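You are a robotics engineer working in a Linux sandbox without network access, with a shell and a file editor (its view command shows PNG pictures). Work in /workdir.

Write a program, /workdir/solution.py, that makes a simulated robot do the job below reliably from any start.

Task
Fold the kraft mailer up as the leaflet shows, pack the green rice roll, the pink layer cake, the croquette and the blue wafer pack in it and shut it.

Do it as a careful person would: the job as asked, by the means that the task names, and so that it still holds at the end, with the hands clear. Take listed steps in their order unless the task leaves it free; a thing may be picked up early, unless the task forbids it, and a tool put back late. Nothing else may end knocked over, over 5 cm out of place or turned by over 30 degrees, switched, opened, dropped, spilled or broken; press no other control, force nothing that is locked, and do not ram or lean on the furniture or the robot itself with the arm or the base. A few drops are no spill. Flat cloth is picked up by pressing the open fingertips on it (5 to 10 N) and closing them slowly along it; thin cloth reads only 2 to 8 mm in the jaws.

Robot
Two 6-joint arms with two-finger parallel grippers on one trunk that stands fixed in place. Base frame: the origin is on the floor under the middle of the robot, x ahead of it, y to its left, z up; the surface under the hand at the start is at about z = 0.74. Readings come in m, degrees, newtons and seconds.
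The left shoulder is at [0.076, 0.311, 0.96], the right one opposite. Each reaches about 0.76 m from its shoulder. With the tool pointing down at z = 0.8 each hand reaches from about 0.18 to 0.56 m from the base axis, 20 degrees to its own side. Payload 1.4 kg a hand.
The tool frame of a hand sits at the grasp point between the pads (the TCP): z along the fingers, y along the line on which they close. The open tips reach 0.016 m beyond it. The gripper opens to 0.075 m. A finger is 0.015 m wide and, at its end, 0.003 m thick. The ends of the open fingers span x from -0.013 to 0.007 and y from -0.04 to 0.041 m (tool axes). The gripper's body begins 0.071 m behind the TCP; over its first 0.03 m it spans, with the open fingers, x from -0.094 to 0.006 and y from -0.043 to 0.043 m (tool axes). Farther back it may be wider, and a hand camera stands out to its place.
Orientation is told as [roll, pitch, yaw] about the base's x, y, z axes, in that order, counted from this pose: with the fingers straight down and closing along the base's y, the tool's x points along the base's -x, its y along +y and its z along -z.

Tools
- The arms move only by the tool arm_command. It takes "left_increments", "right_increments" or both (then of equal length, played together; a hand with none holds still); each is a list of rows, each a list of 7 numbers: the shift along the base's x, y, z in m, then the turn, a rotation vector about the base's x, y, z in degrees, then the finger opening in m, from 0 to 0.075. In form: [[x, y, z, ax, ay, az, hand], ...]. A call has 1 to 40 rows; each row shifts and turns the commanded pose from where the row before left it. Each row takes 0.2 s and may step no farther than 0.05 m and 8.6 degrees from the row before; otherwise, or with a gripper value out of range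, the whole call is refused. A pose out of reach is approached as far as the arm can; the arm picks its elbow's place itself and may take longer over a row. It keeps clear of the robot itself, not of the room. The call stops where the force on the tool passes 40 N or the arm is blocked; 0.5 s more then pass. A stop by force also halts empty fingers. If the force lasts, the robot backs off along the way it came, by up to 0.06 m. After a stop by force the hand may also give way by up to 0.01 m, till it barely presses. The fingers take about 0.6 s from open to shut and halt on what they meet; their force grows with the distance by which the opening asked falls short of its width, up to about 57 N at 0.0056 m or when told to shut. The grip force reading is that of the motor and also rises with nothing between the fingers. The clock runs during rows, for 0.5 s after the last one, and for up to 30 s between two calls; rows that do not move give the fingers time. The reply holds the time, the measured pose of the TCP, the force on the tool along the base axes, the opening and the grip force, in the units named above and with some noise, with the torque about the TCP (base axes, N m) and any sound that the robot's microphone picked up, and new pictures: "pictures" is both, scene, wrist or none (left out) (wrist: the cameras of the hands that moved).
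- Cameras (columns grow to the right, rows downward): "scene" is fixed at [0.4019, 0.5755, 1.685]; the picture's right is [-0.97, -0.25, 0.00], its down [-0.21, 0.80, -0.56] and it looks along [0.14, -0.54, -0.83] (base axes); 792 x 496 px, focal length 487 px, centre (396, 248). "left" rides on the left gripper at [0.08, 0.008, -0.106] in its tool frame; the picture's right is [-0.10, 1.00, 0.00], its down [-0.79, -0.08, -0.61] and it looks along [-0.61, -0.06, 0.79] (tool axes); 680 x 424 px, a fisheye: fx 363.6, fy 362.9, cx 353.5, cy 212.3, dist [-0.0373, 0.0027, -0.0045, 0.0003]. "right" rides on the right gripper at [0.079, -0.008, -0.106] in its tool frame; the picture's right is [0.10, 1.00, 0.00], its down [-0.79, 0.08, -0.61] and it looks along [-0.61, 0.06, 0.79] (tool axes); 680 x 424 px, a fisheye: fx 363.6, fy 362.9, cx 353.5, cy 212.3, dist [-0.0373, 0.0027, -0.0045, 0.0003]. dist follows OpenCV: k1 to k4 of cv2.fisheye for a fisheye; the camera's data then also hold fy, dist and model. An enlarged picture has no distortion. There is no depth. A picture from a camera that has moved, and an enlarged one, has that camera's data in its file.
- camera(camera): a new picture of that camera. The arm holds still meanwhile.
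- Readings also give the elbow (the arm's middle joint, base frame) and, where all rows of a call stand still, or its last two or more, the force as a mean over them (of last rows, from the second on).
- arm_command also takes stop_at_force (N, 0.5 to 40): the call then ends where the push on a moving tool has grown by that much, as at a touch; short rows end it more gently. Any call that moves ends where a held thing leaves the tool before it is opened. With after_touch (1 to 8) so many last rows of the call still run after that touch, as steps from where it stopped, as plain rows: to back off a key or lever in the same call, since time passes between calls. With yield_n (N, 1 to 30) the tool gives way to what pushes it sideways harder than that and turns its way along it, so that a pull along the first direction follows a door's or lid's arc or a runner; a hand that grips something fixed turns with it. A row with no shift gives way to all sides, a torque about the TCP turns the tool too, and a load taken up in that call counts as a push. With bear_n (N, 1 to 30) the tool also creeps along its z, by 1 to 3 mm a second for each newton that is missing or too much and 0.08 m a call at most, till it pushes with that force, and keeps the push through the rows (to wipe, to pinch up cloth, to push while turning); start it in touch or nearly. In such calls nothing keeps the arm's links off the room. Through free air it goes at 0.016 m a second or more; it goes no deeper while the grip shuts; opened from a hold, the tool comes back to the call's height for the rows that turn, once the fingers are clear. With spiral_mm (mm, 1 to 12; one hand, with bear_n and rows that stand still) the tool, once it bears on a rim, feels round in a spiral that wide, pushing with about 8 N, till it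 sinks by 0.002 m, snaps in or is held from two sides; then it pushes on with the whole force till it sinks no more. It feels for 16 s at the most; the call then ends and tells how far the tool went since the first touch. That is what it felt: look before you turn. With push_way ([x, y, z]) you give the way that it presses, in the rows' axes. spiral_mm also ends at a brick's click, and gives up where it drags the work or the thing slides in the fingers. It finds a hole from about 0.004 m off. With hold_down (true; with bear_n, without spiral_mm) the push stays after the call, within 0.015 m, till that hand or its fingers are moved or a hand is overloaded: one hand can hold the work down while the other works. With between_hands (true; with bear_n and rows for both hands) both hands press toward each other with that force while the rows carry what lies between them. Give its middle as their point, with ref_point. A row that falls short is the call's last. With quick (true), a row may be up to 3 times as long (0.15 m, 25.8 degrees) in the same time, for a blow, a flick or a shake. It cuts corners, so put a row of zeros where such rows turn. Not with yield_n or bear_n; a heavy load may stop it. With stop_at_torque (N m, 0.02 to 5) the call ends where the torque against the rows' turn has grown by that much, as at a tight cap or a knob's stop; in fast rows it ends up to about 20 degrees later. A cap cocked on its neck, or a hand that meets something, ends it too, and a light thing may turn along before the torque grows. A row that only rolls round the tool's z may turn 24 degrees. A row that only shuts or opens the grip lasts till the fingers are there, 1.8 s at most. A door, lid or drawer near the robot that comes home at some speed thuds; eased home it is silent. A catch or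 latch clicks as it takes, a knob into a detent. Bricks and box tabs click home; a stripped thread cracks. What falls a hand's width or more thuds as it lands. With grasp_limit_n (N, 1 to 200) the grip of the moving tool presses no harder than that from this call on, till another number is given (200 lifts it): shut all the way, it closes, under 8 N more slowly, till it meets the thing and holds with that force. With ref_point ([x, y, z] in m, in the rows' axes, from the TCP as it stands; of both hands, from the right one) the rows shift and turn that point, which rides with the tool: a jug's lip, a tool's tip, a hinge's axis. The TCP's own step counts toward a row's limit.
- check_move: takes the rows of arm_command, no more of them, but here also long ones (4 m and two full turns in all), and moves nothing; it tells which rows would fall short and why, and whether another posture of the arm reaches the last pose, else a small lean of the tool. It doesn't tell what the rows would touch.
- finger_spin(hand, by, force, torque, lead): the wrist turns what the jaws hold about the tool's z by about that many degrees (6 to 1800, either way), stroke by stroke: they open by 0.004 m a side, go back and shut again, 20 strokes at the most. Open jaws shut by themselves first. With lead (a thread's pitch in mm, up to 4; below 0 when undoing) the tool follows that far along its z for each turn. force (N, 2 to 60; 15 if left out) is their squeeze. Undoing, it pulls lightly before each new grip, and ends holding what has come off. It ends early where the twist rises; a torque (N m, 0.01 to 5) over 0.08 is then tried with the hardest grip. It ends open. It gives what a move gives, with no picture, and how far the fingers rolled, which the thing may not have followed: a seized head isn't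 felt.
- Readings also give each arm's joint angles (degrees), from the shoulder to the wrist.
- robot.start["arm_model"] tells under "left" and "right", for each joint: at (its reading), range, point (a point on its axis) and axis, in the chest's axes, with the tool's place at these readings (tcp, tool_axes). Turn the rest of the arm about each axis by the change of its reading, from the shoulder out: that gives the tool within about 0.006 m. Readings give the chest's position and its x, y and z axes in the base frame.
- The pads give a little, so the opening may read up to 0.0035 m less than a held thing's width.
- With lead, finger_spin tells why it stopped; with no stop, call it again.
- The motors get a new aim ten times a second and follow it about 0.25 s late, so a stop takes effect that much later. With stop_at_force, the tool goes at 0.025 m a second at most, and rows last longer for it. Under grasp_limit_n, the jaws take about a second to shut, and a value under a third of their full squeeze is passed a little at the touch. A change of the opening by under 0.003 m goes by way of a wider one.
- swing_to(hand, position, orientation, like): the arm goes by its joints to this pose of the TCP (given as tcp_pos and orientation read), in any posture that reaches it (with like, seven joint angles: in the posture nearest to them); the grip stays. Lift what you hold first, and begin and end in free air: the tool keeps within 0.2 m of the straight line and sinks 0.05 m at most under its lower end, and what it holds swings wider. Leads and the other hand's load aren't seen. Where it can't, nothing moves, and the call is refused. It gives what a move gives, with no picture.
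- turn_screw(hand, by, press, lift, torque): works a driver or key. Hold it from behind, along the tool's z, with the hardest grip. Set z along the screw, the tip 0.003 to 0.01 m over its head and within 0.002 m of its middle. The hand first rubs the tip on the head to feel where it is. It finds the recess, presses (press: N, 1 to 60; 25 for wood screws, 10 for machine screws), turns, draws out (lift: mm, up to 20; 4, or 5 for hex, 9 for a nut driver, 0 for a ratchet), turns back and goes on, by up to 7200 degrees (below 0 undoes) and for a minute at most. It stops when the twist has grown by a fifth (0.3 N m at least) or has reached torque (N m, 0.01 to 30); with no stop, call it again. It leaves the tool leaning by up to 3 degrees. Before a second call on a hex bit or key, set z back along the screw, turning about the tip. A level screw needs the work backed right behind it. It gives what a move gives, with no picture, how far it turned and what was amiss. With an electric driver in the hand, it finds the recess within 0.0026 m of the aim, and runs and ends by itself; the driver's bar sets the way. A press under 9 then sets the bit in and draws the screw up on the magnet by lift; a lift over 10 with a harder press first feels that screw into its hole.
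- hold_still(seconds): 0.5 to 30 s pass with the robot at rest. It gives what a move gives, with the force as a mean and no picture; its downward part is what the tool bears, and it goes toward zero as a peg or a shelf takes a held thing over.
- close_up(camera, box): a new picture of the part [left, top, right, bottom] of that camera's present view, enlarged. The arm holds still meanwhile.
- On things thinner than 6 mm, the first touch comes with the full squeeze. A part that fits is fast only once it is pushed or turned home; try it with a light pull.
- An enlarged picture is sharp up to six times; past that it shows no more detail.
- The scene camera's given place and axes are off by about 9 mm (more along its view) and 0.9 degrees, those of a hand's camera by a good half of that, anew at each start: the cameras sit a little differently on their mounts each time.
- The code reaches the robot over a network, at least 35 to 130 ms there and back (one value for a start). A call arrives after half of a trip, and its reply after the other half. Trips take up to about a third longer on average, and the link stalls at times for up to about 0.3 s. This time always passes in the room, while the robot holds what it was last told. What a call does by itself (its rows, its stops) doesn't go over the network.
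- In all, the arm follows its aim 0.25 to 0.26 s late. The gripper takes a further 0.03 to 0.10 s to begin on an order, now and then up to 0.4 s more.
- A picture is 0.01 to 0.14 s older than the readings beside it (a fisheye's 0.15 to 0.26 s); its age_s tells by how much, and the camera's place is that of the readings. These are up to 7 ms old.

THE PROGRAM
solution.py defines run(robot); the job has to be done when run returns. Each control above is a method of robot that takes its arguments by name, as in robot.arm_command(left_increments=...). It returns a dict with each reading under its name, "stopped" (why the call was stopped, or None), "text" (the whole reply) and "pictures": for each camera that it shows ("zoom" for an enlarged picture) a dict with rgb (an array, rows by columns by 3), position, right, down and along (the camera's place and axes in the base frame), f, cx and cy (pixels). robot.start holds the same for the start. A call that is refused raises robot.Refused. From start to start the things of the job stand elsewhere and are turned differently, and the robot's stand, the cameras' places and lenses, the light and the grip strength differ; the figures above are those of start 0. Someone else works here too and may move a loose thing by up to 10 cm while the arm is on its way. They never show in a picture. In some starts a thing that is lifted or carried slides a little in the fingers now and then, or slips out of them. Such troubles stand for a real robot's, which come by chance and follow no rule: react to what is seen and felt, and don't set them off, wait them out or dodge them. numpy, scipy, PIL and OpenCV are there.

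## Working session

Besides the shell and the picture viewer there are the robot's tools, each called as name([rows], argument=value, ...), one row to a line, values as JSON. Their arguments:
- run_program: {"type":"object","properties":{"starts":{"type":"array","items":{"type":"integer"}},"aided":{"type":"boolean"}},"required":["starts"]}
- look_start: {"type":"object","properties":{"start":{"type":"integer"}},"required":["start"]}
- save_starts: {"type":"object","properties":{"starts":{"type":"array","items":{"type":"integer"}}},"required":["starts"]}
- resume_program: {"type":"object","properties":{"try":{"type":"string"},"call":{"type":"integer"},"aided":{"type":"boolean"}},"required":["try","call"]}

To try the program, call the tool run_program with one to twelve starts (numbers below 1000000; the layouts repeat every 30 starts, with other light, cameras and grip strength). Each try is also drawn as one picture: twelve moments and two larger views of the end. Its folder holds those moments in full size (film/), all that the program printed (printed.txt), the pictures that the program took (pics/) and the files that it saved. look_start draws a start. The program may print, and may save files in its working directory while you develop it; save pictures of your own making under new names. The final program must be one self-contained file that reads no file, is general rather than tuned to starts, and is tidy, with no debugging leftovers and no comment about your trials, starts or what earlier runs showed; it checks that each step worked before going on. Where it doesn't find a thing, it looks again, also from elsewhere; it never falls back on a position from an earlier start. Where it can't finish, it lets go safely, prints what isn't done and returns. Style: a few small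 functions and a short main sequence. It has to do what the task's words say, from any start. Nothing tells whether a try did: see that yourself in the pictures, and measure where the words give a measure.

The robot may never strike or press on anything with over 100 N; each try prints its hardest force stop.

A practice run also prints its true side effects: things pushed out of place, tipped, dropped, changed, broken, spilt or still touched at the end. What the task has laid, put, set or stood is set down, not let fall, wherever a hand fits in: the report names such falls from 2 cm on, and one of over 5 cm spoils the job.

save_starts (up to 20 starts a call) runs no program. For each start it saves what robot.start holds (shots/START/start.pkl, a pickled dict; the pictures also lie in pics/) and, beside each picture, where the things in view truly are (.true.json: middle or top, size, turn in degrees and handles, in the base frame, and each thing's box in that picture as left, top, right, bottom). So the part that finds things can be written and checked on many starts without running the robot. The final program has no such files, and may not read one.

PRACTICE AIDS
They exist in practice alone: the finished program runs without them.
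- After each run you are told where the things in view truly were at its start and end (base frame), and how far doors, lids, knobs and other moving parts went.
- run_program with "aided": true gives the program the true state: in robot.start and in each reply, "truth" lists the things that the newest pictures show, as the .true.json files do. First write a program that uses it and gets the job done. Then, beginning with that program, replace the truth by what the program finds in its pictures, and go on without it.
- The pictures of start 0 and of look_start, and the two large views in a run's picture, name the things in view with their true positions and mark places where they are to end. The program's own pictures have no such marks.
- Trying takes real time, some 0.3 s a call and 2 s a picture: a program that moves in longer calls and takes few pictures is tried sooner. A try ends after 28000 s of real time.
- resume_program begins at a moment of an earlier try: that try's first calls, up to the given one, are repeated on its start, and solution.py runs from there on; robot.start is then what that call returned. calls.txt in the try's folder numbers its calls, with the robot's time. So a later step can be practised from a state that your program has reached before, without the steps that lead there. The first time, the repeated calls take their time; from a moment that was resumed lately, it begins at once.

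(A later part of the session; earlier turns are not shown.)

View /workdir/tmp/v.png

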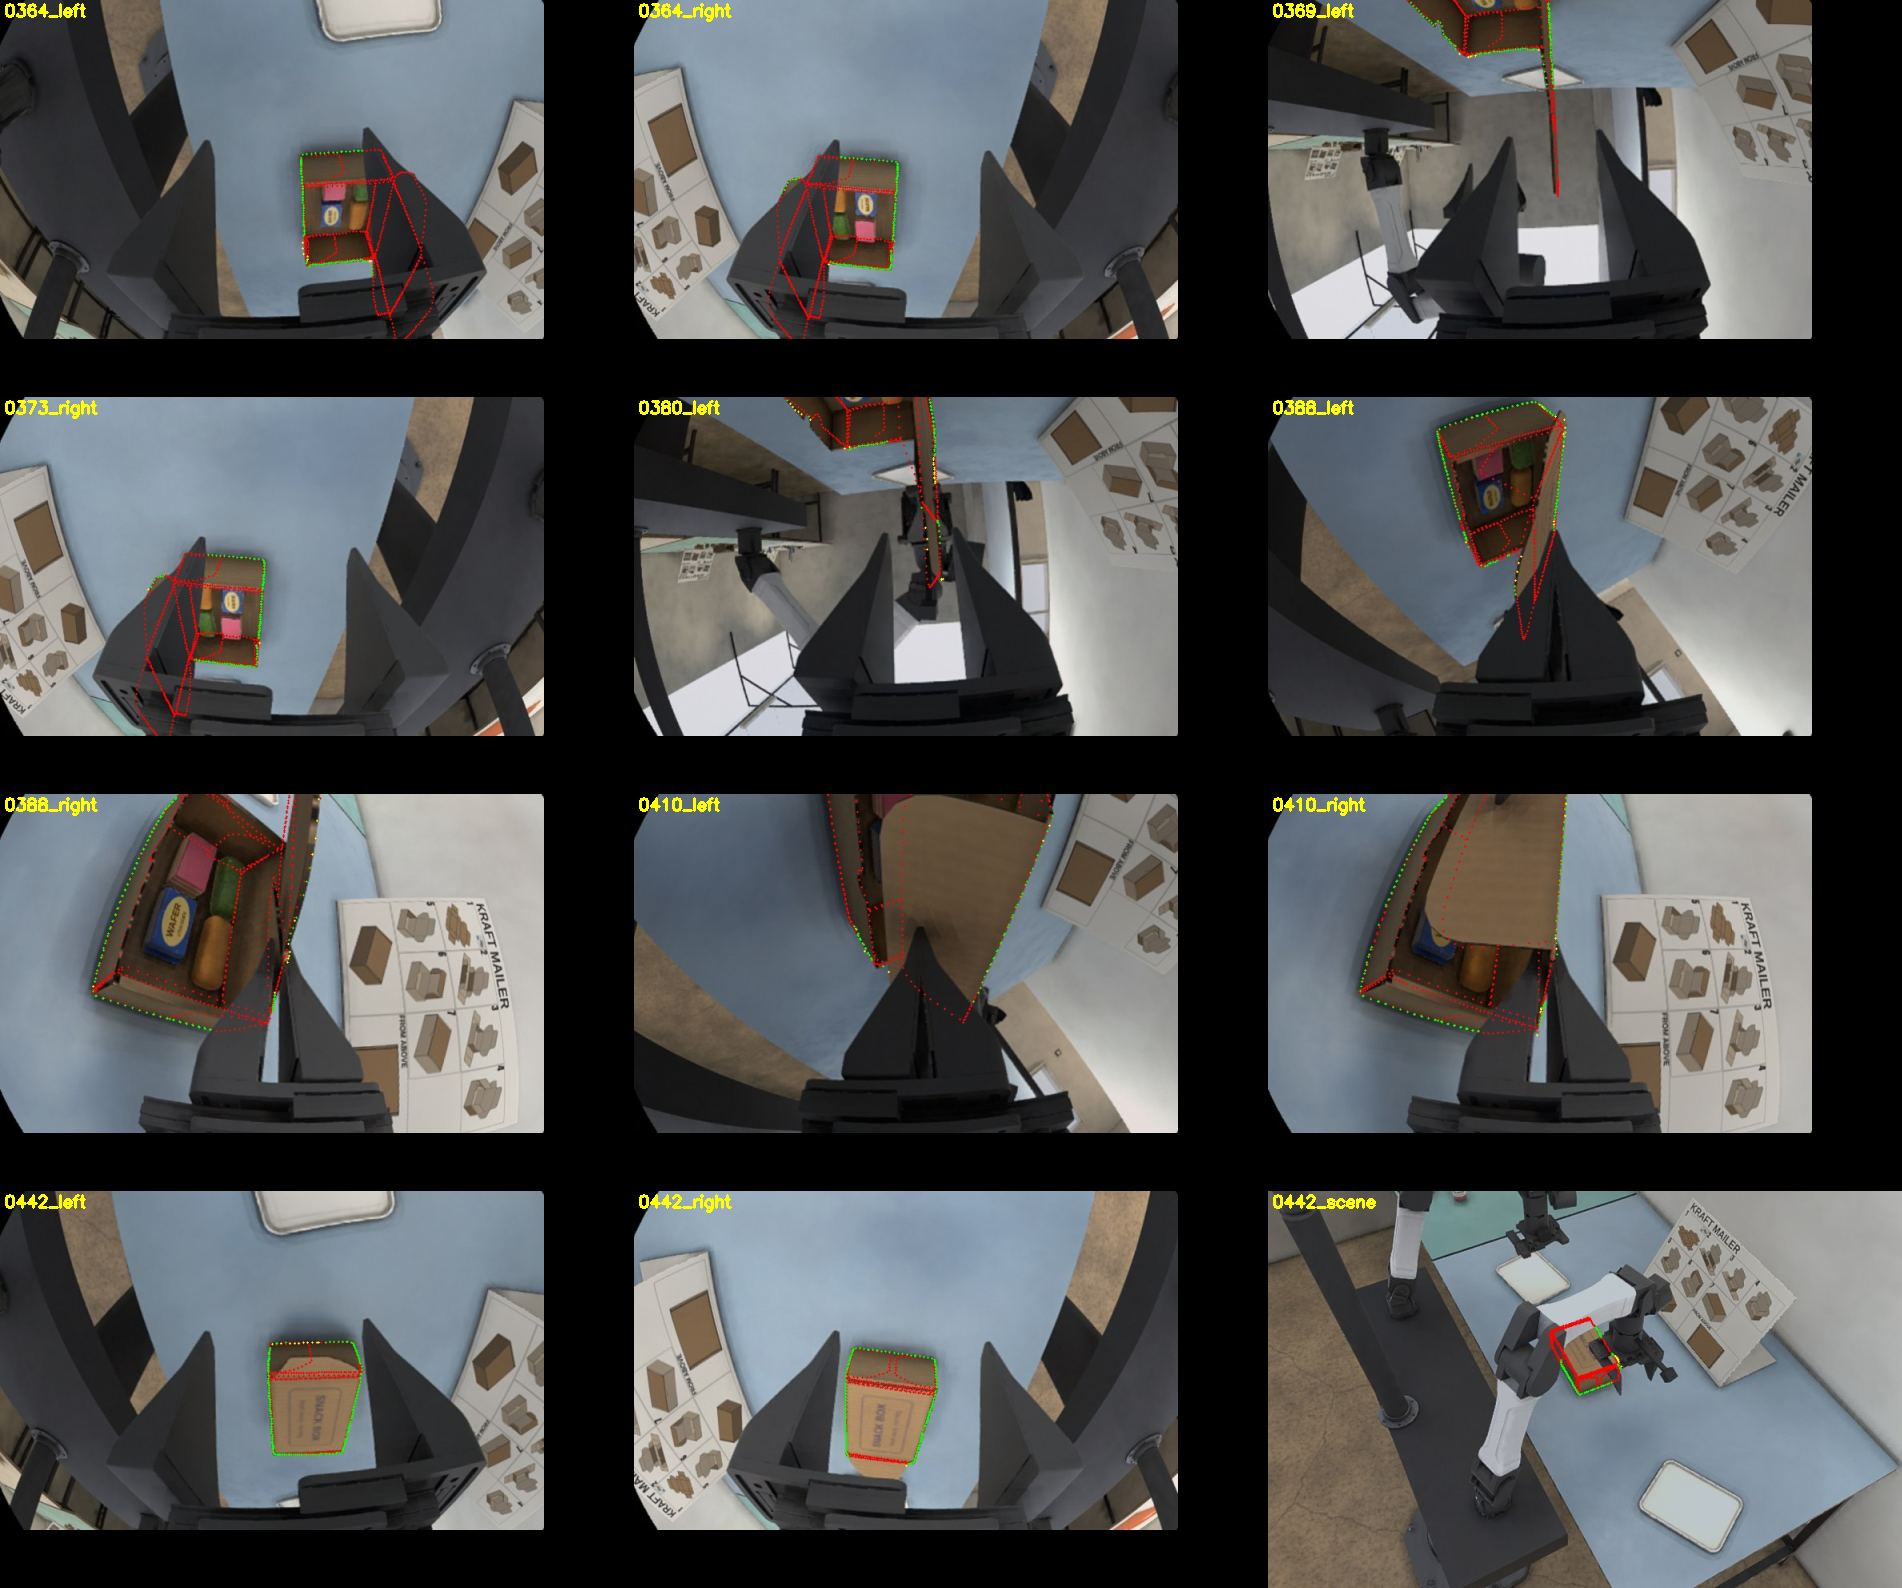

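```bash
cd /workdir; cat src/a_geom.py src/b_card.py src/c_belief.py
```

```text
"""Fold the kraft mailer, pack the four snacks in it and shut it.

Lengths on the mailer are in millimetres in its own frame: u along the front wall, v from the
front wall towards the lid, z up from the table. All else is in metres in the robot's base frame.
"""
import re
from contextlib import suppress

import cv2
import numpy as np
from scipy.spatial.transform import Rotation

TABLE = 0.74
HANDS = ('left', 'right')
SIDE = {'left': 1, 'right': -1}
AHEAD, LEFT, UP = np.eye(3)
DOWN = np.diag([-1.0, 1.0, -1.0])
TIP = 0.016


class Failed(Exception):
    """A step could not be brought off."""


# ---------------------------------------------------------------- geometry

def turn(vector):
    return Rotation.from_rotvec(np.asarray(vector, float)).as_matrix()


def spin(axis, degrees):
    axis = np.asarray(axis, float)
    return turn(axis / np.linalg.norm(axis) * np.radians(degrees))


def rotvec(matrix):
    return Rotation.from_matrix(matrix).as_rotvec()


def unit(v):
    v = np.asarray(v, float)
    return v / (np.linalg.norm(v, axis=-1, keepdims=True) + 1e-12)


def wrap(degrees):
    return (degrees + 180.0) % 360.0 - 180.0


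def leaning(way, degrees):
    """The direction that leans from the vertical towards a level way by so much."""
    return UP * np.cos(np.radians(degrees)) + unit(way) * np.sin(np.radians(degrees))


def tool_axes(wrist, camera):
    """The tool's axes when, seen from the fingertips, the wrist and the hand camera lie in these directions."""
    z = -unit(wrist)
    x = unit(camera - (camera @ z) * z)
    return np.array([x, np.cross(z, x), z]).T


def project(cam, points):
    d = np.asarray(points) - cam['position']
    x, y, z = d @ cam['right'], d @ cam['down'], d @ cam['along']
    if cam.get('model') == 'fisheye':
        r = np.hypot(x, y) + 1e-12
        t = np.arctan2(r, z)
        scale = t * np.polyval([*cam['dist'][::-1], 1.0], np.minimum(t * t, 2.0)) / r
    else:
        scale = 1.0 / np.maximum(z, 1e-3)
    return np.stack([cam['cx'] + cam['f'] * x * scale, cam['cy'] + cam.get('fy', cam['f']) * y * scale], -1)


def rays(cam, pixels):
    pixels = np.asarray(pixels, float)
    x = (pixels[..., 0] - cam['cx']) / cam['f']
    y = (pixels[..., 1] - cam['cy']) / cam.get('fy', cam['f'])
    z = np.ones_like(x)
    if cam.get('model') == 'fisheye':
        t = d = np.hypot(x, y) + 1e-12
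        for _ in range(8):
            t = d / np.polyval([*cam['dist'][::-1], 1.0], t * t)
        x, y, z = x / d * np.sin(t), y / d * np.sin(t), np.cos(t)
    return unit(np.stack([x, y, z], -1) @ np.array([cam['right'], cam['down'], cam['along']]))


def on_plane(cam, pixels, z):
    d = rays(cam, pixels)
    return cam['position'] + d * ((z - cam['position'][2]) / np.minimum(d[..., 2:], -1e-3))


def sample(image, pixels):
    """Bilinear values of a picture at pixel places of any shape; zero outside it."""
    xy = np.asarray(pixels, np.float32)
    flat = xy.reshape(-1, 2) - 0.5
    flat = np.concatenate([flat, np.zeros((-len(flat) % 512 or 512, 2), np.float32)]).reshape(-1, 512, 2)
    values = cv2.remap(image, flat, None, cv2.INTER_LINEAR, borderMode=cv2.BORDER_CONSTANT)
    return values.reshape((-1,) + image.shape[2:])[:xy.size // 2].reshape(xy.shape[:-1] + image.shape[2:])


class Chain:
    """The kinematics of one arm."""
    JOINTS = [0, 1, 3, 4, 5, 6]

    def __init__(self, model, chest):
        self.zero = np.radians(model['at'])[self.JOINTS]
        self.limits = np.radians(model['range'])[self.JOINTS]
        self.limits[2, 0] = np.radians(15)
        self.points = np.array(model['point'])[self.JOINTS] + chest
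        self.axes = unit(np.array(model['axis'])[self.JOINTS])
        self.tcp = np.array(model['tcp']) + chest
        self.tool = Rotation.from_matrix(np.array(model['tool_axes']).T).as_matrix()

    def forward(self, q):
        """TCP, tool axes, and a point on and the direction of each joint's axis."""
        R, t, points, axes = np.eye(3), np.zeros(3), [], []
        for point, axis, r in zip(self.points, self.axes, turn(self.axes * (q - self.zero)[:, None])):
            points.append(R @ point + t)
            axes.append(R @ axis)
            t, R = R @ (point - r @ point) + t, R @ r
        return R @ self.tcp + t, R @ self.tool, np.array(points), np.array(axes)

    def jacobian(self, q, point):
        _, _, points, axes = self.forward(q)
        return np.vstack([np.cross(axes, point - points).T, axes.T])

    def inverse(self, p, R, q):
        """Joint angles for a pose, searched from q, and by how far they miss it."""
        for _ in range(50):
            p0, R0, points, axes = self.forward(q)
            error = np.r_[p - p0, 0.2 * rotvec(R @ R0.T)]
            if np.linalg.norm(error) < 2e-5:
                break
            J = np.vstack([np.cross(axes, p0 - points).T, 0.2 * axes.T])
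            step = np.linalg.solve(J.T @ J + 1e-4 * np.eye(6), J.T @ error)
            q = np.clip(q + step * min(1.0, 0.4 / (np.abs(step).max() + 1e-12)), *self.limits.T)
        return q, np.linalg.norm(error)


# ---------------------------------------------------------------- the mailer

def mirrored(half):
    return half + [(-u, v) for u, v in half[::-1] if u]


def die_cut():
    """Each panel's parent, a point on its crease, the way it points from there, and its outline."""
    panels = {
        'base': (None, (0, 0), (0, 1), mirrored([(91.7, -58), (91.7, 58)])),
        'front': ('base', (0, -58), (0, -1),
                  mirrored([(0, -108.5), (5, -109.5), (9.2, -113.6), (11, -118.9), (89.4, -118.9), (89.4, -58)])),
        'back': ('base', (0, 58), (0, 1), mirrored([(89.4, 58), (89.4, 120)])),
        'lid': ('back', (0, 120), (0, 1), mirrored([(83.3, 120), (83.3, 233.8)])),
        'tuck': ('lid', (0, 233.8), (0, 1),
                 mirrored([(79.5, 233.8), (79.5, 267), (78, 276.5), (72.6, 284.6), (65.9, 289.1), (58.2, 290.7)])),
    }
    ear = [(89.4, 59.7), (139, 59.7), (142.8, 64), (142.8, 101.7), (118, 115.8), (89.4, 117.8)]
    for s, side in ((-1, 'L'), (1, 'R')):
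        for name, parent, outline in (
                ('front ear', 'front', [(u, -v) for u, v in ear]),
                ('back ear', 'back', ear),
                ('outer', 'base', [(91.7, -58), (153.7, -58), (153.7, 58), (91.7, 58)]),
                ('top', 'outer ' + side, [(153.7, -55.5), (158.6, -55.3), (158.6, 55.3), (153.7, 55.5)]),
                ('inner', 'top ' + side, [(158.6, -55.3), (218.2, -52.3), (218.2, -41), (220.2, -40), (220.2, -21),
                                          (218.2, -20), (218.2, 20), (220.2, 21), (220.2, 40), (218.2, 41),
                                          (218.2, 52.3), (158.6, 55.3)]),
                ('wing', 'lid', [(83.3, 122.2), (92, 123.3), (100.4, 127), (110.2, 134), (121, 145.4),
                                 (129.2, 156.4), (137.3, 169.5), (137.3, 209.5), (83.3, 229.5)])):
            panels[f'{name} {side}'] = (parent, (s * outline[0][0], 0), (s, 0), [(s * u, v) for u, v in outline])
    return panels


PANELS = die_cut()
NAMES = list(PANELS)
CREASES = NAMES[1:]
HALF_CARD = 0.0008
HUB = (0, 56)


def rim_samples(step=6.0):
    """Points along every panel's rim in the flat blank, their outward directions, and their panels."""
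    points, normals, owners = [], [], []
    for k, (_, _, _, outline) in enumerate(PANELS.values()):
        corners = np.array(outline, float)
        sense = np.sign(cv2.contourArea(corners.astype(np.float32), True))
        for a, b in zip(corners, np.roll(corners, -1, 0)):
            n = int(np.linalg.norm(b - a) / step + 0.4)
            for i in range(n):
                points.append([*(a + (b - a) * (i + 0.5) / n), 0.0])
                normals.append(sense * unit([b[1] - a[1], a[0] - b[0], 0.0]))
                owners.append(k)
    return np.array(points) / 1000, np.array(normals), np.array(owners)


def panel_map():
    """The number of the panel at each half millimetre of the flat blank, or -1."""
    image = np.full((1200, 1200), -1, np.int16)
    for k, (_, _, _, outline) in enumerate(PANELS.values()):
        cv2.fillPoly(image, [np.round((np.array(outline) + 300) * 2).astype(np.int32)], k)
    return image


def lineage():
    """Which creases carry which panels."""
    table = np.zeros((len(NAMES), len(CREASES)), bool)
    for k, name in enumerate(NAMES):
        while name != 'base':
            table[k, CREASES.index(name)] = True
            name = PANELS[name][0]
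    return table


RIM, RIM_OUT, RIM_PANEL = rim_samples()
PANEL_MAP = panel_map()
CARRIES = lineage()


class Card:
    """The mailer at a given place (x, y, yaw) with given crease angles, in radians."""

    def __init__(self, state):
        self.origin = np.array([state[0], state[1], TABLE])
        self.yaw = np.degrees(state[2])
        self.axes = turn(UP * state[2])
        self.angle = dict(zip(CREASES, np.degrees(state[3:])))
        R, t, self.pivots, self.hinges = [self.axes], [self.origin + UP * HALF_CARD], [], []
        for name, angle in zip(CREASES, state[3:]):
            parent, point, way, _ = PANELS[name]
            k = NAMES.index(parent)
            point, axis = np.array([*point, 0.0]) / 1000, np.array([way[1], -way[0], 0.0])
            r = turn(axis * angle)
            self.pivots.append(R[k] @ point + t[k])
            self.hinges.append(R[k] @ axis)
            R.append(R[k] @ r)
            t.append(self.pivots[-1] - R[-1] @ point)
        self.R, self.t = np.array(R), np.array(t)

    def at(self, u, v, z):
        return self.origin + self.axes @ np.array([u, v, z]) / 1000

    def way(self, u, v):
        return self.axes @ unit([u, v, 0])

    def local(self, point):
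        return 1000 * (point - self.origin) @ self.axes

    def near(self, x, y, yaw):
        return np.linalg.norm(self.origin[:2] - [x, y]) < 0.03 and abs(wrap(self.yaw - yaw)) < 10

    def on(self, panel, u, v, lift=0.0):
        """Where a point of the flat blank now is; lift is towards the panel's inner face."""
        k = NAMES.index(panel)
        return self.R[k] @ np.array([u, v, lift]) / 1000 + self.t[k]

    def rim(self):
        R = self.R[RIM_PANEL]
        return (np.einsum('nij,nj->ni', R, RIM) + self.t[RIM_PANEL], np.einsum('nij,nj->ni', R, RIM_OUT), R[:, :, 2])

    def clears(self, tip, axes, margin=0.012):
        """Whether the body and the camera of a gripper in this pose stay clear of the mailer."""
        rim = (self.rim()[0] - tip) @ axes
        return not (np.abs(rim - [0.003, 0, -0.16]) < np.array([0.097, 0.043, 0.073]) + margin).all(1).any()

    def hit(self, eye, directions):
        """The first panel that each ray meets (-1 for none), and how far off."""
        eyes = np.einsum('kji,kj->ki', self.R, eye - self.t)
        d = np.einsum('kji,nj->kni', self.R, directions)
        reach = -eyes[:, None, 2] / np.where(np.abs(d[..., 2]) < 1e-9, 1e-9, d[..., 2])
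        cell = np.clip((eyes[:, None, :2] + reach[..., None] * d[..., :2]) * 2000 + 600.5, 0, 1199).astype(int)
        inside = (PANEL_MAP[cell[..., 1], cell[..., 0]] == np.arange(len(NAMES))[:, None]) & (reach > 0)
        reach = np.where(inside, reach, np.inf)
        return np.where(inside.any(0), reach.argmin(0), -1), reach.min(0)

    def motion(self, points, panels):
        """How points of the given panels move with the place and with each crease."""
        J = np.zeros((len(points), 3 + len(CREASES), 3))
        J[:, 0, 0] = J[:, 1, 1] = 1.0
        J[:, 2] = np.cross(UP, points - self.origin)
        J[:, 3:] = np.cross(self.hinges, points[:, None] - np.array(self.pivots)) * CARRIES[panels][..., None]
        return J


# ---------------------------------------------------------------- seeing

def white_balance(picture):
    """Gains for red, green and blue that give the light blue table a set colour in this camera's pictures."""
    rgb = cv2.blur(picture['rgb'].astype(np.float32), (5, 5))
    x, y, _ = on_plane(picture, np.indices(rgb.shape[:2])[::-1].transpose(1, 2, 0) + 0.5, TABLE).transpose(2, 0, 1)
    colours = rgb[(np.abs(x - 0.5) < 0.2) & (np.abs(y) < 0.6)]
    colours = colours[colours.mean(1) > 0.6 * np.percentile(colours.mean(1), 75)]
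    ranked = colours[np.argsort(colours[:, 2] / colours[:, 0])]
    return np.array([133, 151, 166]) / np.median(ranked[int(0.75 * len(ranked)):int(0.92 * len(ranked))], 0)


def warmth(rgb):
    """How much redder than blue each pixel is, and how bright."""
    image = cv2.GaussianBlur(rgb.astype(np.float32), (0, 0), 0.8)
    return (image[..., 0] - image[..., 2]) / (image[..., 0] + image[..., 2] + 40), image.mean(2)


def finger_apex(picture, guess, zoom=4, half=48):
    """The pixel at the very end of the dark finger near the guessed pixel, or None."""
    x0, y0 = int(guess[0] - half), int(guess[1] - half)
    grey = picture['rgb'][y0:y0 + 2 * half + 20, x0:x0 + 2 * half].astype(np.float32).max(2)
    grey = cv2.resize(cv2.GaussianBlur(grey, (0, 0), 0.6), None, fx=zoom, fy=zoom, interpolation=cv2.INTER_CUBIC)
    level = 0.6 * np.percentile(grey, 3) + 0.4 * np.percentile(grey, 70)
    for _ in range(2):
        dark = cv2.morphologyEx((grey < level).astype(np.uint8), cv2.MORPH_OPEN, np.ones((2 * zoom, 2 * zoom)))
        n, labels, stats, _ = cv2.connectedComponentsWithStats(dark)
        blobs = [k for k in range(1, n) if 6 * zoom < stats[k, 1] < len(grey) - 12 * zoom
                 and stats[k, 1] + stats[k, 3] == len(grey)]
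        if not blobs:
            return None
        ys, xs = np.nonzero(labels == max(blobs, key=lambda k: stats[k, 4]))
        top = ys.min()
        x = xs[ys < top + 3 * zoom].mean()
        beyond = grey[top - 6 * zoom:top - 3 * zoom, max(0, int(x) - 4 * zoom):int(x) + 4 * zoom]
        level = 0.5 * (grey[top + 6 * zoom, int(x)] + np.median(beyond))
    return np.array([x0 + (x + 0.5) / zoom, y0 + top / zoom])


class Belief:
    """One Kalman filter for the errors of both arms and all cameras, and for the mailer's place and creases.

    Each joint has a fixed error, one that drifts as it turns, and play that trails its last motion.
    A posture is an array of two rows: the joints' readings, and the side (-1 to 1) their play is on.
    """
    FIXED = {'left': slice(0, 6), 'right': slice(24, 30)}
    DRIFT = {'left': slice(6, 12), 'right': slice(30, 36)}
    PLAY = {'left': slice(12, 18), 'right': slice(36, 42)}
    MOUNT = {'left': slice(18, 24), 'right': slice(42, 48), 'scene': slice(48, 54)}
    CARD = slice(54, 57 + len(CREASES))
    DRIFT_SD = np.radians([0.5, 0.4, 0.4, 0.5, 0.5, 0.5])
    STRIDE = np.r_[0.03, 0.03, np.radians([12] + [30] * len(CREASES))]

    def __init__(self, chains):
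        self.chains = chains
        self.x = np.zeros(self.CARD.stop)
        sd = np.full(len(self.x), 1e-3)
        for hand in HANDS:
            sd[self.FIXED[hand]] = np.radians([1.0, 1.5, 1.5, 2.0, 2.0, 2.0])
            sd[self.DRIFT[hand]] = self.DRIFT_SD
            self.x[self.PLAY[hand]], sd[self.PLAY[hand]] = np.radians(0.2), np.radians(0.15)
            sd[self.MOUNT[hand]] = [0.005] * 3 + [0.009] * 3
        sd[self.MOUNT['scene']] = [0.01] * 3 + [0.014] * 3
        self.P = np.diag(sd ** 2)
        self.seen_from = {}
        self.table_edge = 0.1

    def card(self, x=None):
        return Card((self.x if x is None else x)[self.CARD])

    def index(self, crease):
        return self.CARD.start + 3 + CREASES.index(crease)

    def loosen(self, mm, degrees):
        """The mailer may have been shifted and turned by about so much, and its creases may have eased a little."""
        k = np.arange(self.CARD.start, self.CARD.stop)
        self.P[k, k] += np.r_[mm / 1000, mm / 1000, np.radians([degrees] + [0.7] * len(CREASES))] ** 2

    def expect(self, crease, degrees, give):
        k = self.index(crease)
        self.x[k], self.P[k], self.P[:, k] = np.radians(degrees), 0.0, 0.0
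        self.P[k, k] = np.radians(give) ** 2

    def doubt(self, crease, degrees):
        self.P[self.index(crease), self.index(crease)] += np.radians(degrees) ** 2

    def kept(self, hand, q):
        """How much of each joint's changing error still holds at q."""
        moved = np.abs(q - self.seen_from.get(hand, q))
        return np.exp(-0.5 * (moved / 0.9) ** 2 - moved / 6.0)

    def advance(self, hand, q):
        keep, k = 0.995 * self.kept(hand, q), self.DRIFT[hand]
        self.x[k] *= keep
        self.P[k] *= keep[:, None]
        self.P[:, k] *= keep
        self.P[k, k] += np.diag(self.DRIFT_SD ** 2 * (1 - keep ** 2))
        self.seen_from[hand] = q

    def joint_error(self, hand, posture, x=None):
        x = self.x if x is None else x
        return x[self.FIXED[hand]] + self.kept(hand, posture[0]) * x[self.DRIFT[hand]] - posture[1] * x[self.PLAY[hand]]

    def correction(self, hand, posture, x=None):
        """The rigid motion that takes the hand from where it is read to where it truly is."""
        p0, R0, _, _ = self.chains[hand].forward(posture[0])
        p1, R1, _, _ = self.chains[hand].forward(posture[0] + self.joint_error(hand, posture, x))
        R = R1 @ R0.T
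        return R, p1 - R @ p0

    def camera(self, picture, x=None):
        """The picture with its camera's true pose, and how that pose changes with the state."""
        x = self.x if x is None else x
        name, posture = picture['camera'], picture.get('posture')
        axes = np.array([picture['right'], picture['down'], picture['along']]).T
        mount = x[self.MOUNT[name]]
        position, axes = picture['position'] + axes @ mount[:3], axes @ turn(mount[3:])
        J = np.zeros((6, len(x)))
        if name in HANDS:
            R, t = self.correction(name, posture, x)
            position, axes = R @ position + t, R @ axes
            J[:, self.FIXED[name]] = J[:, self.DRIFT[name]] = self.chains[name].jacobian(posture[0], position)
            J[:, self.PLAY[name]] = -J[:, self.FIXED[name]] * posture[1]
        J[:, self.MOUNT[name]] = np.kron(np.eye(2), axes)
        return dict(picture, position=position, right=axes[:, 0], down=axes[:, 1], along=axes[:, 2]), J

    def calibrate_mount(self, picture, tcp, tool, opening):
        """Find the hand camera's place on the gripper from both fingertips in its picture."""
        k = self.MOUNT[picture['camera']]
        tips = tcp + np.array([[0.0055, s * (opening / 2 + 0.0016), 0.0155] for s in (-1, 1)]) @ tool.T
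        axes = np.array([picture['right'], picture['down'], picture['along']]).T

        def pixels(mount):
            right, down, along = (axes @ turn(mount[3:])).T
            return project(dict(picture, position=picture['position'] + axes @ mount[:3],
                                right=right, down=down, along=along), tips).ravel()

        found = [finger_apex(picture, guess) for guess in pixels(self.x[k]).reshape(2, 2)]
        if found[0] is None or found[1] is None:
            return False
        x, J = self.x, np.zeros((4, len(self.x)))
        for _ in range(3):
            J[:, k] = np.array([pixels(x[k] + d) - pixels(x[k]) for d in 1e-5 * np.eye(6)]).T / 1e-5
            surprise = np.ravel(found) - pixels(x[k]) + J @ (x - self.x)
            S = J @ self.P @ J.T + 0.4 ** 2 * np.eye(4)
            gain = self.P @ J.T @ np.linalg.inv(S)
            x = self.x + gain @ surprise
        if surprise @ np.linalg.solve(S, surprise) > 25:
            return False
        self.x, self.P = x, self.P - gain @ J @ self.P
        return True

    def outline(self, picture, x):
        """The mailer's outline in a picture: pixels, outward normals, and their rates of change with the state."""
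        cam, Jcam = self.camera(picture, x)
        card = self.card(x)
        points, out, faces = card.rim()
        sight = unit(points - cam['position'])
        away = unit(np.cross(sight, np.cross(out, faces)))
        away *= np.sign(np.sum(away * out, 1))[:, None]
        points = points + HALF_CARD * faces * np.sign(np.sum(away * faces, 1))[:, None]
        pixels = project(cam, points)
        height, width = picture['rgb'].shape[:2]
        keep = (np.abs(pixels - [width / 2, height / 2]) < [width / 2 - 3, height / 2 - 3]).all(1)
        keep &= sight @ cam['along'] > 0.3
        for gap in (0.001, 0.003):
            keep &= card.hit(cam['position'], unit(points + gap * away - cam['position']))[0] < 0
        points, pixels, away, panels = points[keep], pixels[keep], away[keep], RIM_PANEL[keep]
        rate = np.stack([project(cam, points + d) - pixels for d in 1e-5 * np.eye(3)], -1) / 1e-5
        along = unit(np.einsum('nij,nj->ni', rate, np.cross(out, faces)[keep]))
        normal = along[:, ::-1] * [1, -1]
        normal *= np.sign(np.einsum('ni,nij,nj->n', normal, rate, away))[:, None]
        G = np.einsum('ni,nij->nj', normal, rate)
        J = -np.hstack([G, np.cross(points - cam['position'], G)]) @ Jcam
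        J[:, self.CARD] = np.einsum('nkj,nj->nk', card.motion(points, panels), G)
        return pixels, normal, J, panels

    def update(self, pictures, unsure=(), guesses=(), lost=False):
        """Fit the state to pictures, searching for the mailer's place and for the creases that are unsure.

        The search starts from the fit to the nearest edges, from each guess at other crease angles and,
        if the mailer is lost, from places round about.
        """
        views = [(picture, *warmth(picture['rgb'])) for picture in pictures]
        for picture in pictures:
            if picture['camera'] in HANDS:
                self.advance(picture['camera'], picture['posture'][0])
        prior, free = (self.x.copy(), self.P.copy()), [0, 1, 2] + [3 + CREASES.index(crease) for crease in unsure]

        def fit_from(state):
            self.x, self.P = prior[0].copy(), prior[1].copy()
            moved = state != self.x[self.CARD]
            if moved.any():
                self.x[self.CARD] = state
                self.P[self.CARD, self.CARD] += np.diag((moved * self.STRIDE / 4) ** 2)
                self.loosen(4, 2)
            for view in views:
                self.fit_edges(*view)
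            return self.cover(views)(self.x[self.CARD]) - 0.02 * moved.any(), self.x, self.P

        before, first = self.cover(views), prior[0][self.CARD]
        fits = [fit_from(first)]
        start = self.x[self.CARD]  #D
        better = self.climb(self.cover(views), self.x[self.CARD], free)
        if (better != self.x[self.CARD]).any():
            fits.append(fit_from(np.where(better != self.x[self.CARD], better, first)))
        for guess in guesses:
            state = np.r_[first[:3], [np.radians(guess[c]) if c in guess else a for c, a in zip(CREASES, first[3:])]]
            fits.append(fit_from(self.climb(before, state, free)))
        if lost:
            fits += [fit_from(self.climb(before, state, free)) for state in (first, *self.far_places(before, first))]
        _, self.x, self.P = max(fits, key=lambda fit: fit[0])
        self.overlap = fits[0][0], max(fit[0] for fit in fits), (self.x[self.CARD] - start) * (np.abs(self.x[self.CARD] - start) > self.STRIDE / 6)  #D

    def cover(self, views):
        """A function that tells how well the mailer in a given state covers the kraft in these views, and no table."""
        ballots = []
        for picture, warm, light in views:
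            cam, warm, light = self.camera(picture)[0], warm[2::4, 2::4], light[2::4, 2::4]
            x, y, _ = on_plane(cam, np.indices(warm.shape)[::-1].transpose(1, 2, 0) * 4 + 2.5, TABLE).transpose(2, 0, 1)
            kraft = (warm > 0.09) & (light > 45) & (np.abs(x - self.table_edge - 0.23) < 0.22) & (np.abs(y) < 0.5)
            ballots.append((cam, (kraft * 1.0 - ((warm < -0.05) & (light > 70))) / max(kraft.sum(), 600)))

        def score(state):
            rim, total = Card(state).rim()[0], 0.0
            for cam, votes in ballots:
                pixels = np.clip(np.round(project(cam, rim) / 4 - 0.6), -500, 500).astype(np.int32)
                mask = np.zeros(votes.shape, np.uint8)
                for k in range(len(NAMES)):
                    cv2.fillPoly(mask, [pixels[RIM_PANEL == k]], 1)
                total += votes[mask > 0].sum() / len(ballots)
            return total

        return score

    def climb(self, cover, state, free):
        """The state, changed in its free entries for as long as that pays in cover."""
        def score(jump):
            return (cover(state + jump) - 0.02 * jump[:3].any() - 0.008 * np.count_nonzero(jump[3:])
                    - 0.003 * np.abs(jump / self.STRIDE).sum())

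        steps = [size * row for row in np.diag(self.STRIDE)[free] for size in (-3, -2, -1, -0.5, -0.25, 0.25, 0.5, 1, 2, 3)]
        jump = np.zeros_like(self.STRIDE)
        best = score(jump)
        for _ in range(12):
            scores = [score(jump + step) for step in steps]
            if max(scores) <= best:
                break
            jump, best = jump + steps[np.argmax(scores)], max(scores)
        return state + jump

    @staticmethod
    def far_places(cover, state):
        """The two best of many places round about for the mailer, with its creases as they are."""
        jumps = np.mgrid[-0.105:0.11:0.035, -0.105:0.11:0.035, -1.5:1.6:0.25].reshape(3, -1).T
        return sorted(state + np.pad(jumps, ((0, 0), (0, len(CREASES)))), key=cover)[-2:]

    def fit_edges(self, picture, warm, light):
        """Fit the state to the edges between card and table near the expected outline."""
        x, spread = self.x, self.P
        information = np.linalg.inv(self.P)
        for tolerance in (6.0, 4.0, 2.5, 1.5, 1.0, 0.8):
            pixels, normal, J, panels = self.outline(picture, x)
            if len(pixels) < 10:
                return
            reach = np.minimum(2.5 * np.sqrt(np.einsum('ni,ij,nj->n', J, spread, J)) + 2 * tolerance, 70)
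            steps = np.arange(-int(reach.max()) - 5, int(reach.max()) + 5.5, 0.5)
            line = pixels[:, None] + steps[None, :, None] * normal[:, None]
            w, lit = sample(warm, line), sample(light, line) > 45
            edge = (w[:, 6:-10] - w[:, 10:-6]) * (lit[:, :-16] & lit[:, 16:] & (w[:, :-16] > 0.09) & (w[:, 16:] < 0.02))
            steps = steps[8:-8]
            edge *= np.abs(steps) <= reach[:, None]
            peak = (edge[:, 1:-1] >= edge[:, :-2]) & (edge[:, 1:-1] > edge[:, 2:]) & (edge[:, 1:-1] > 0.04)
            nearest = np.where(peak, np.abs(steps[1:-1]), np.inf).argmin(1) + 1
            ok = peak.any(1)
            if ok.sum() < 10:
                return
            offset, Jk = steps[nearest][ok], J[ok]
            step = np.zeros_like(x)
            for scale in np.geomspace(max(np.median(np.abs(offset)), tolerance), tolerance, 6):
                weight = 1 / (1 + ((offset - Jk @ step) / scale) ** 2) ** 2 / (1.5 * scale) ** 2
                spread = np.linalg.inv(information + (Jk.T * weight) @ Jk)
                step = spread @ (Jk.T @ (weight * offset) - information @ (x - self.x))
            x = x + step
        self.x, self.P = x, (spread + spread.T) / 2
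        self.__dict__.setdefault("trace",{})[picture['camera']] = (pixels, pixels[ok] + offset[:, None] * normal[ok], np.abs(offset - Jk @ step) < 2)  #D
```

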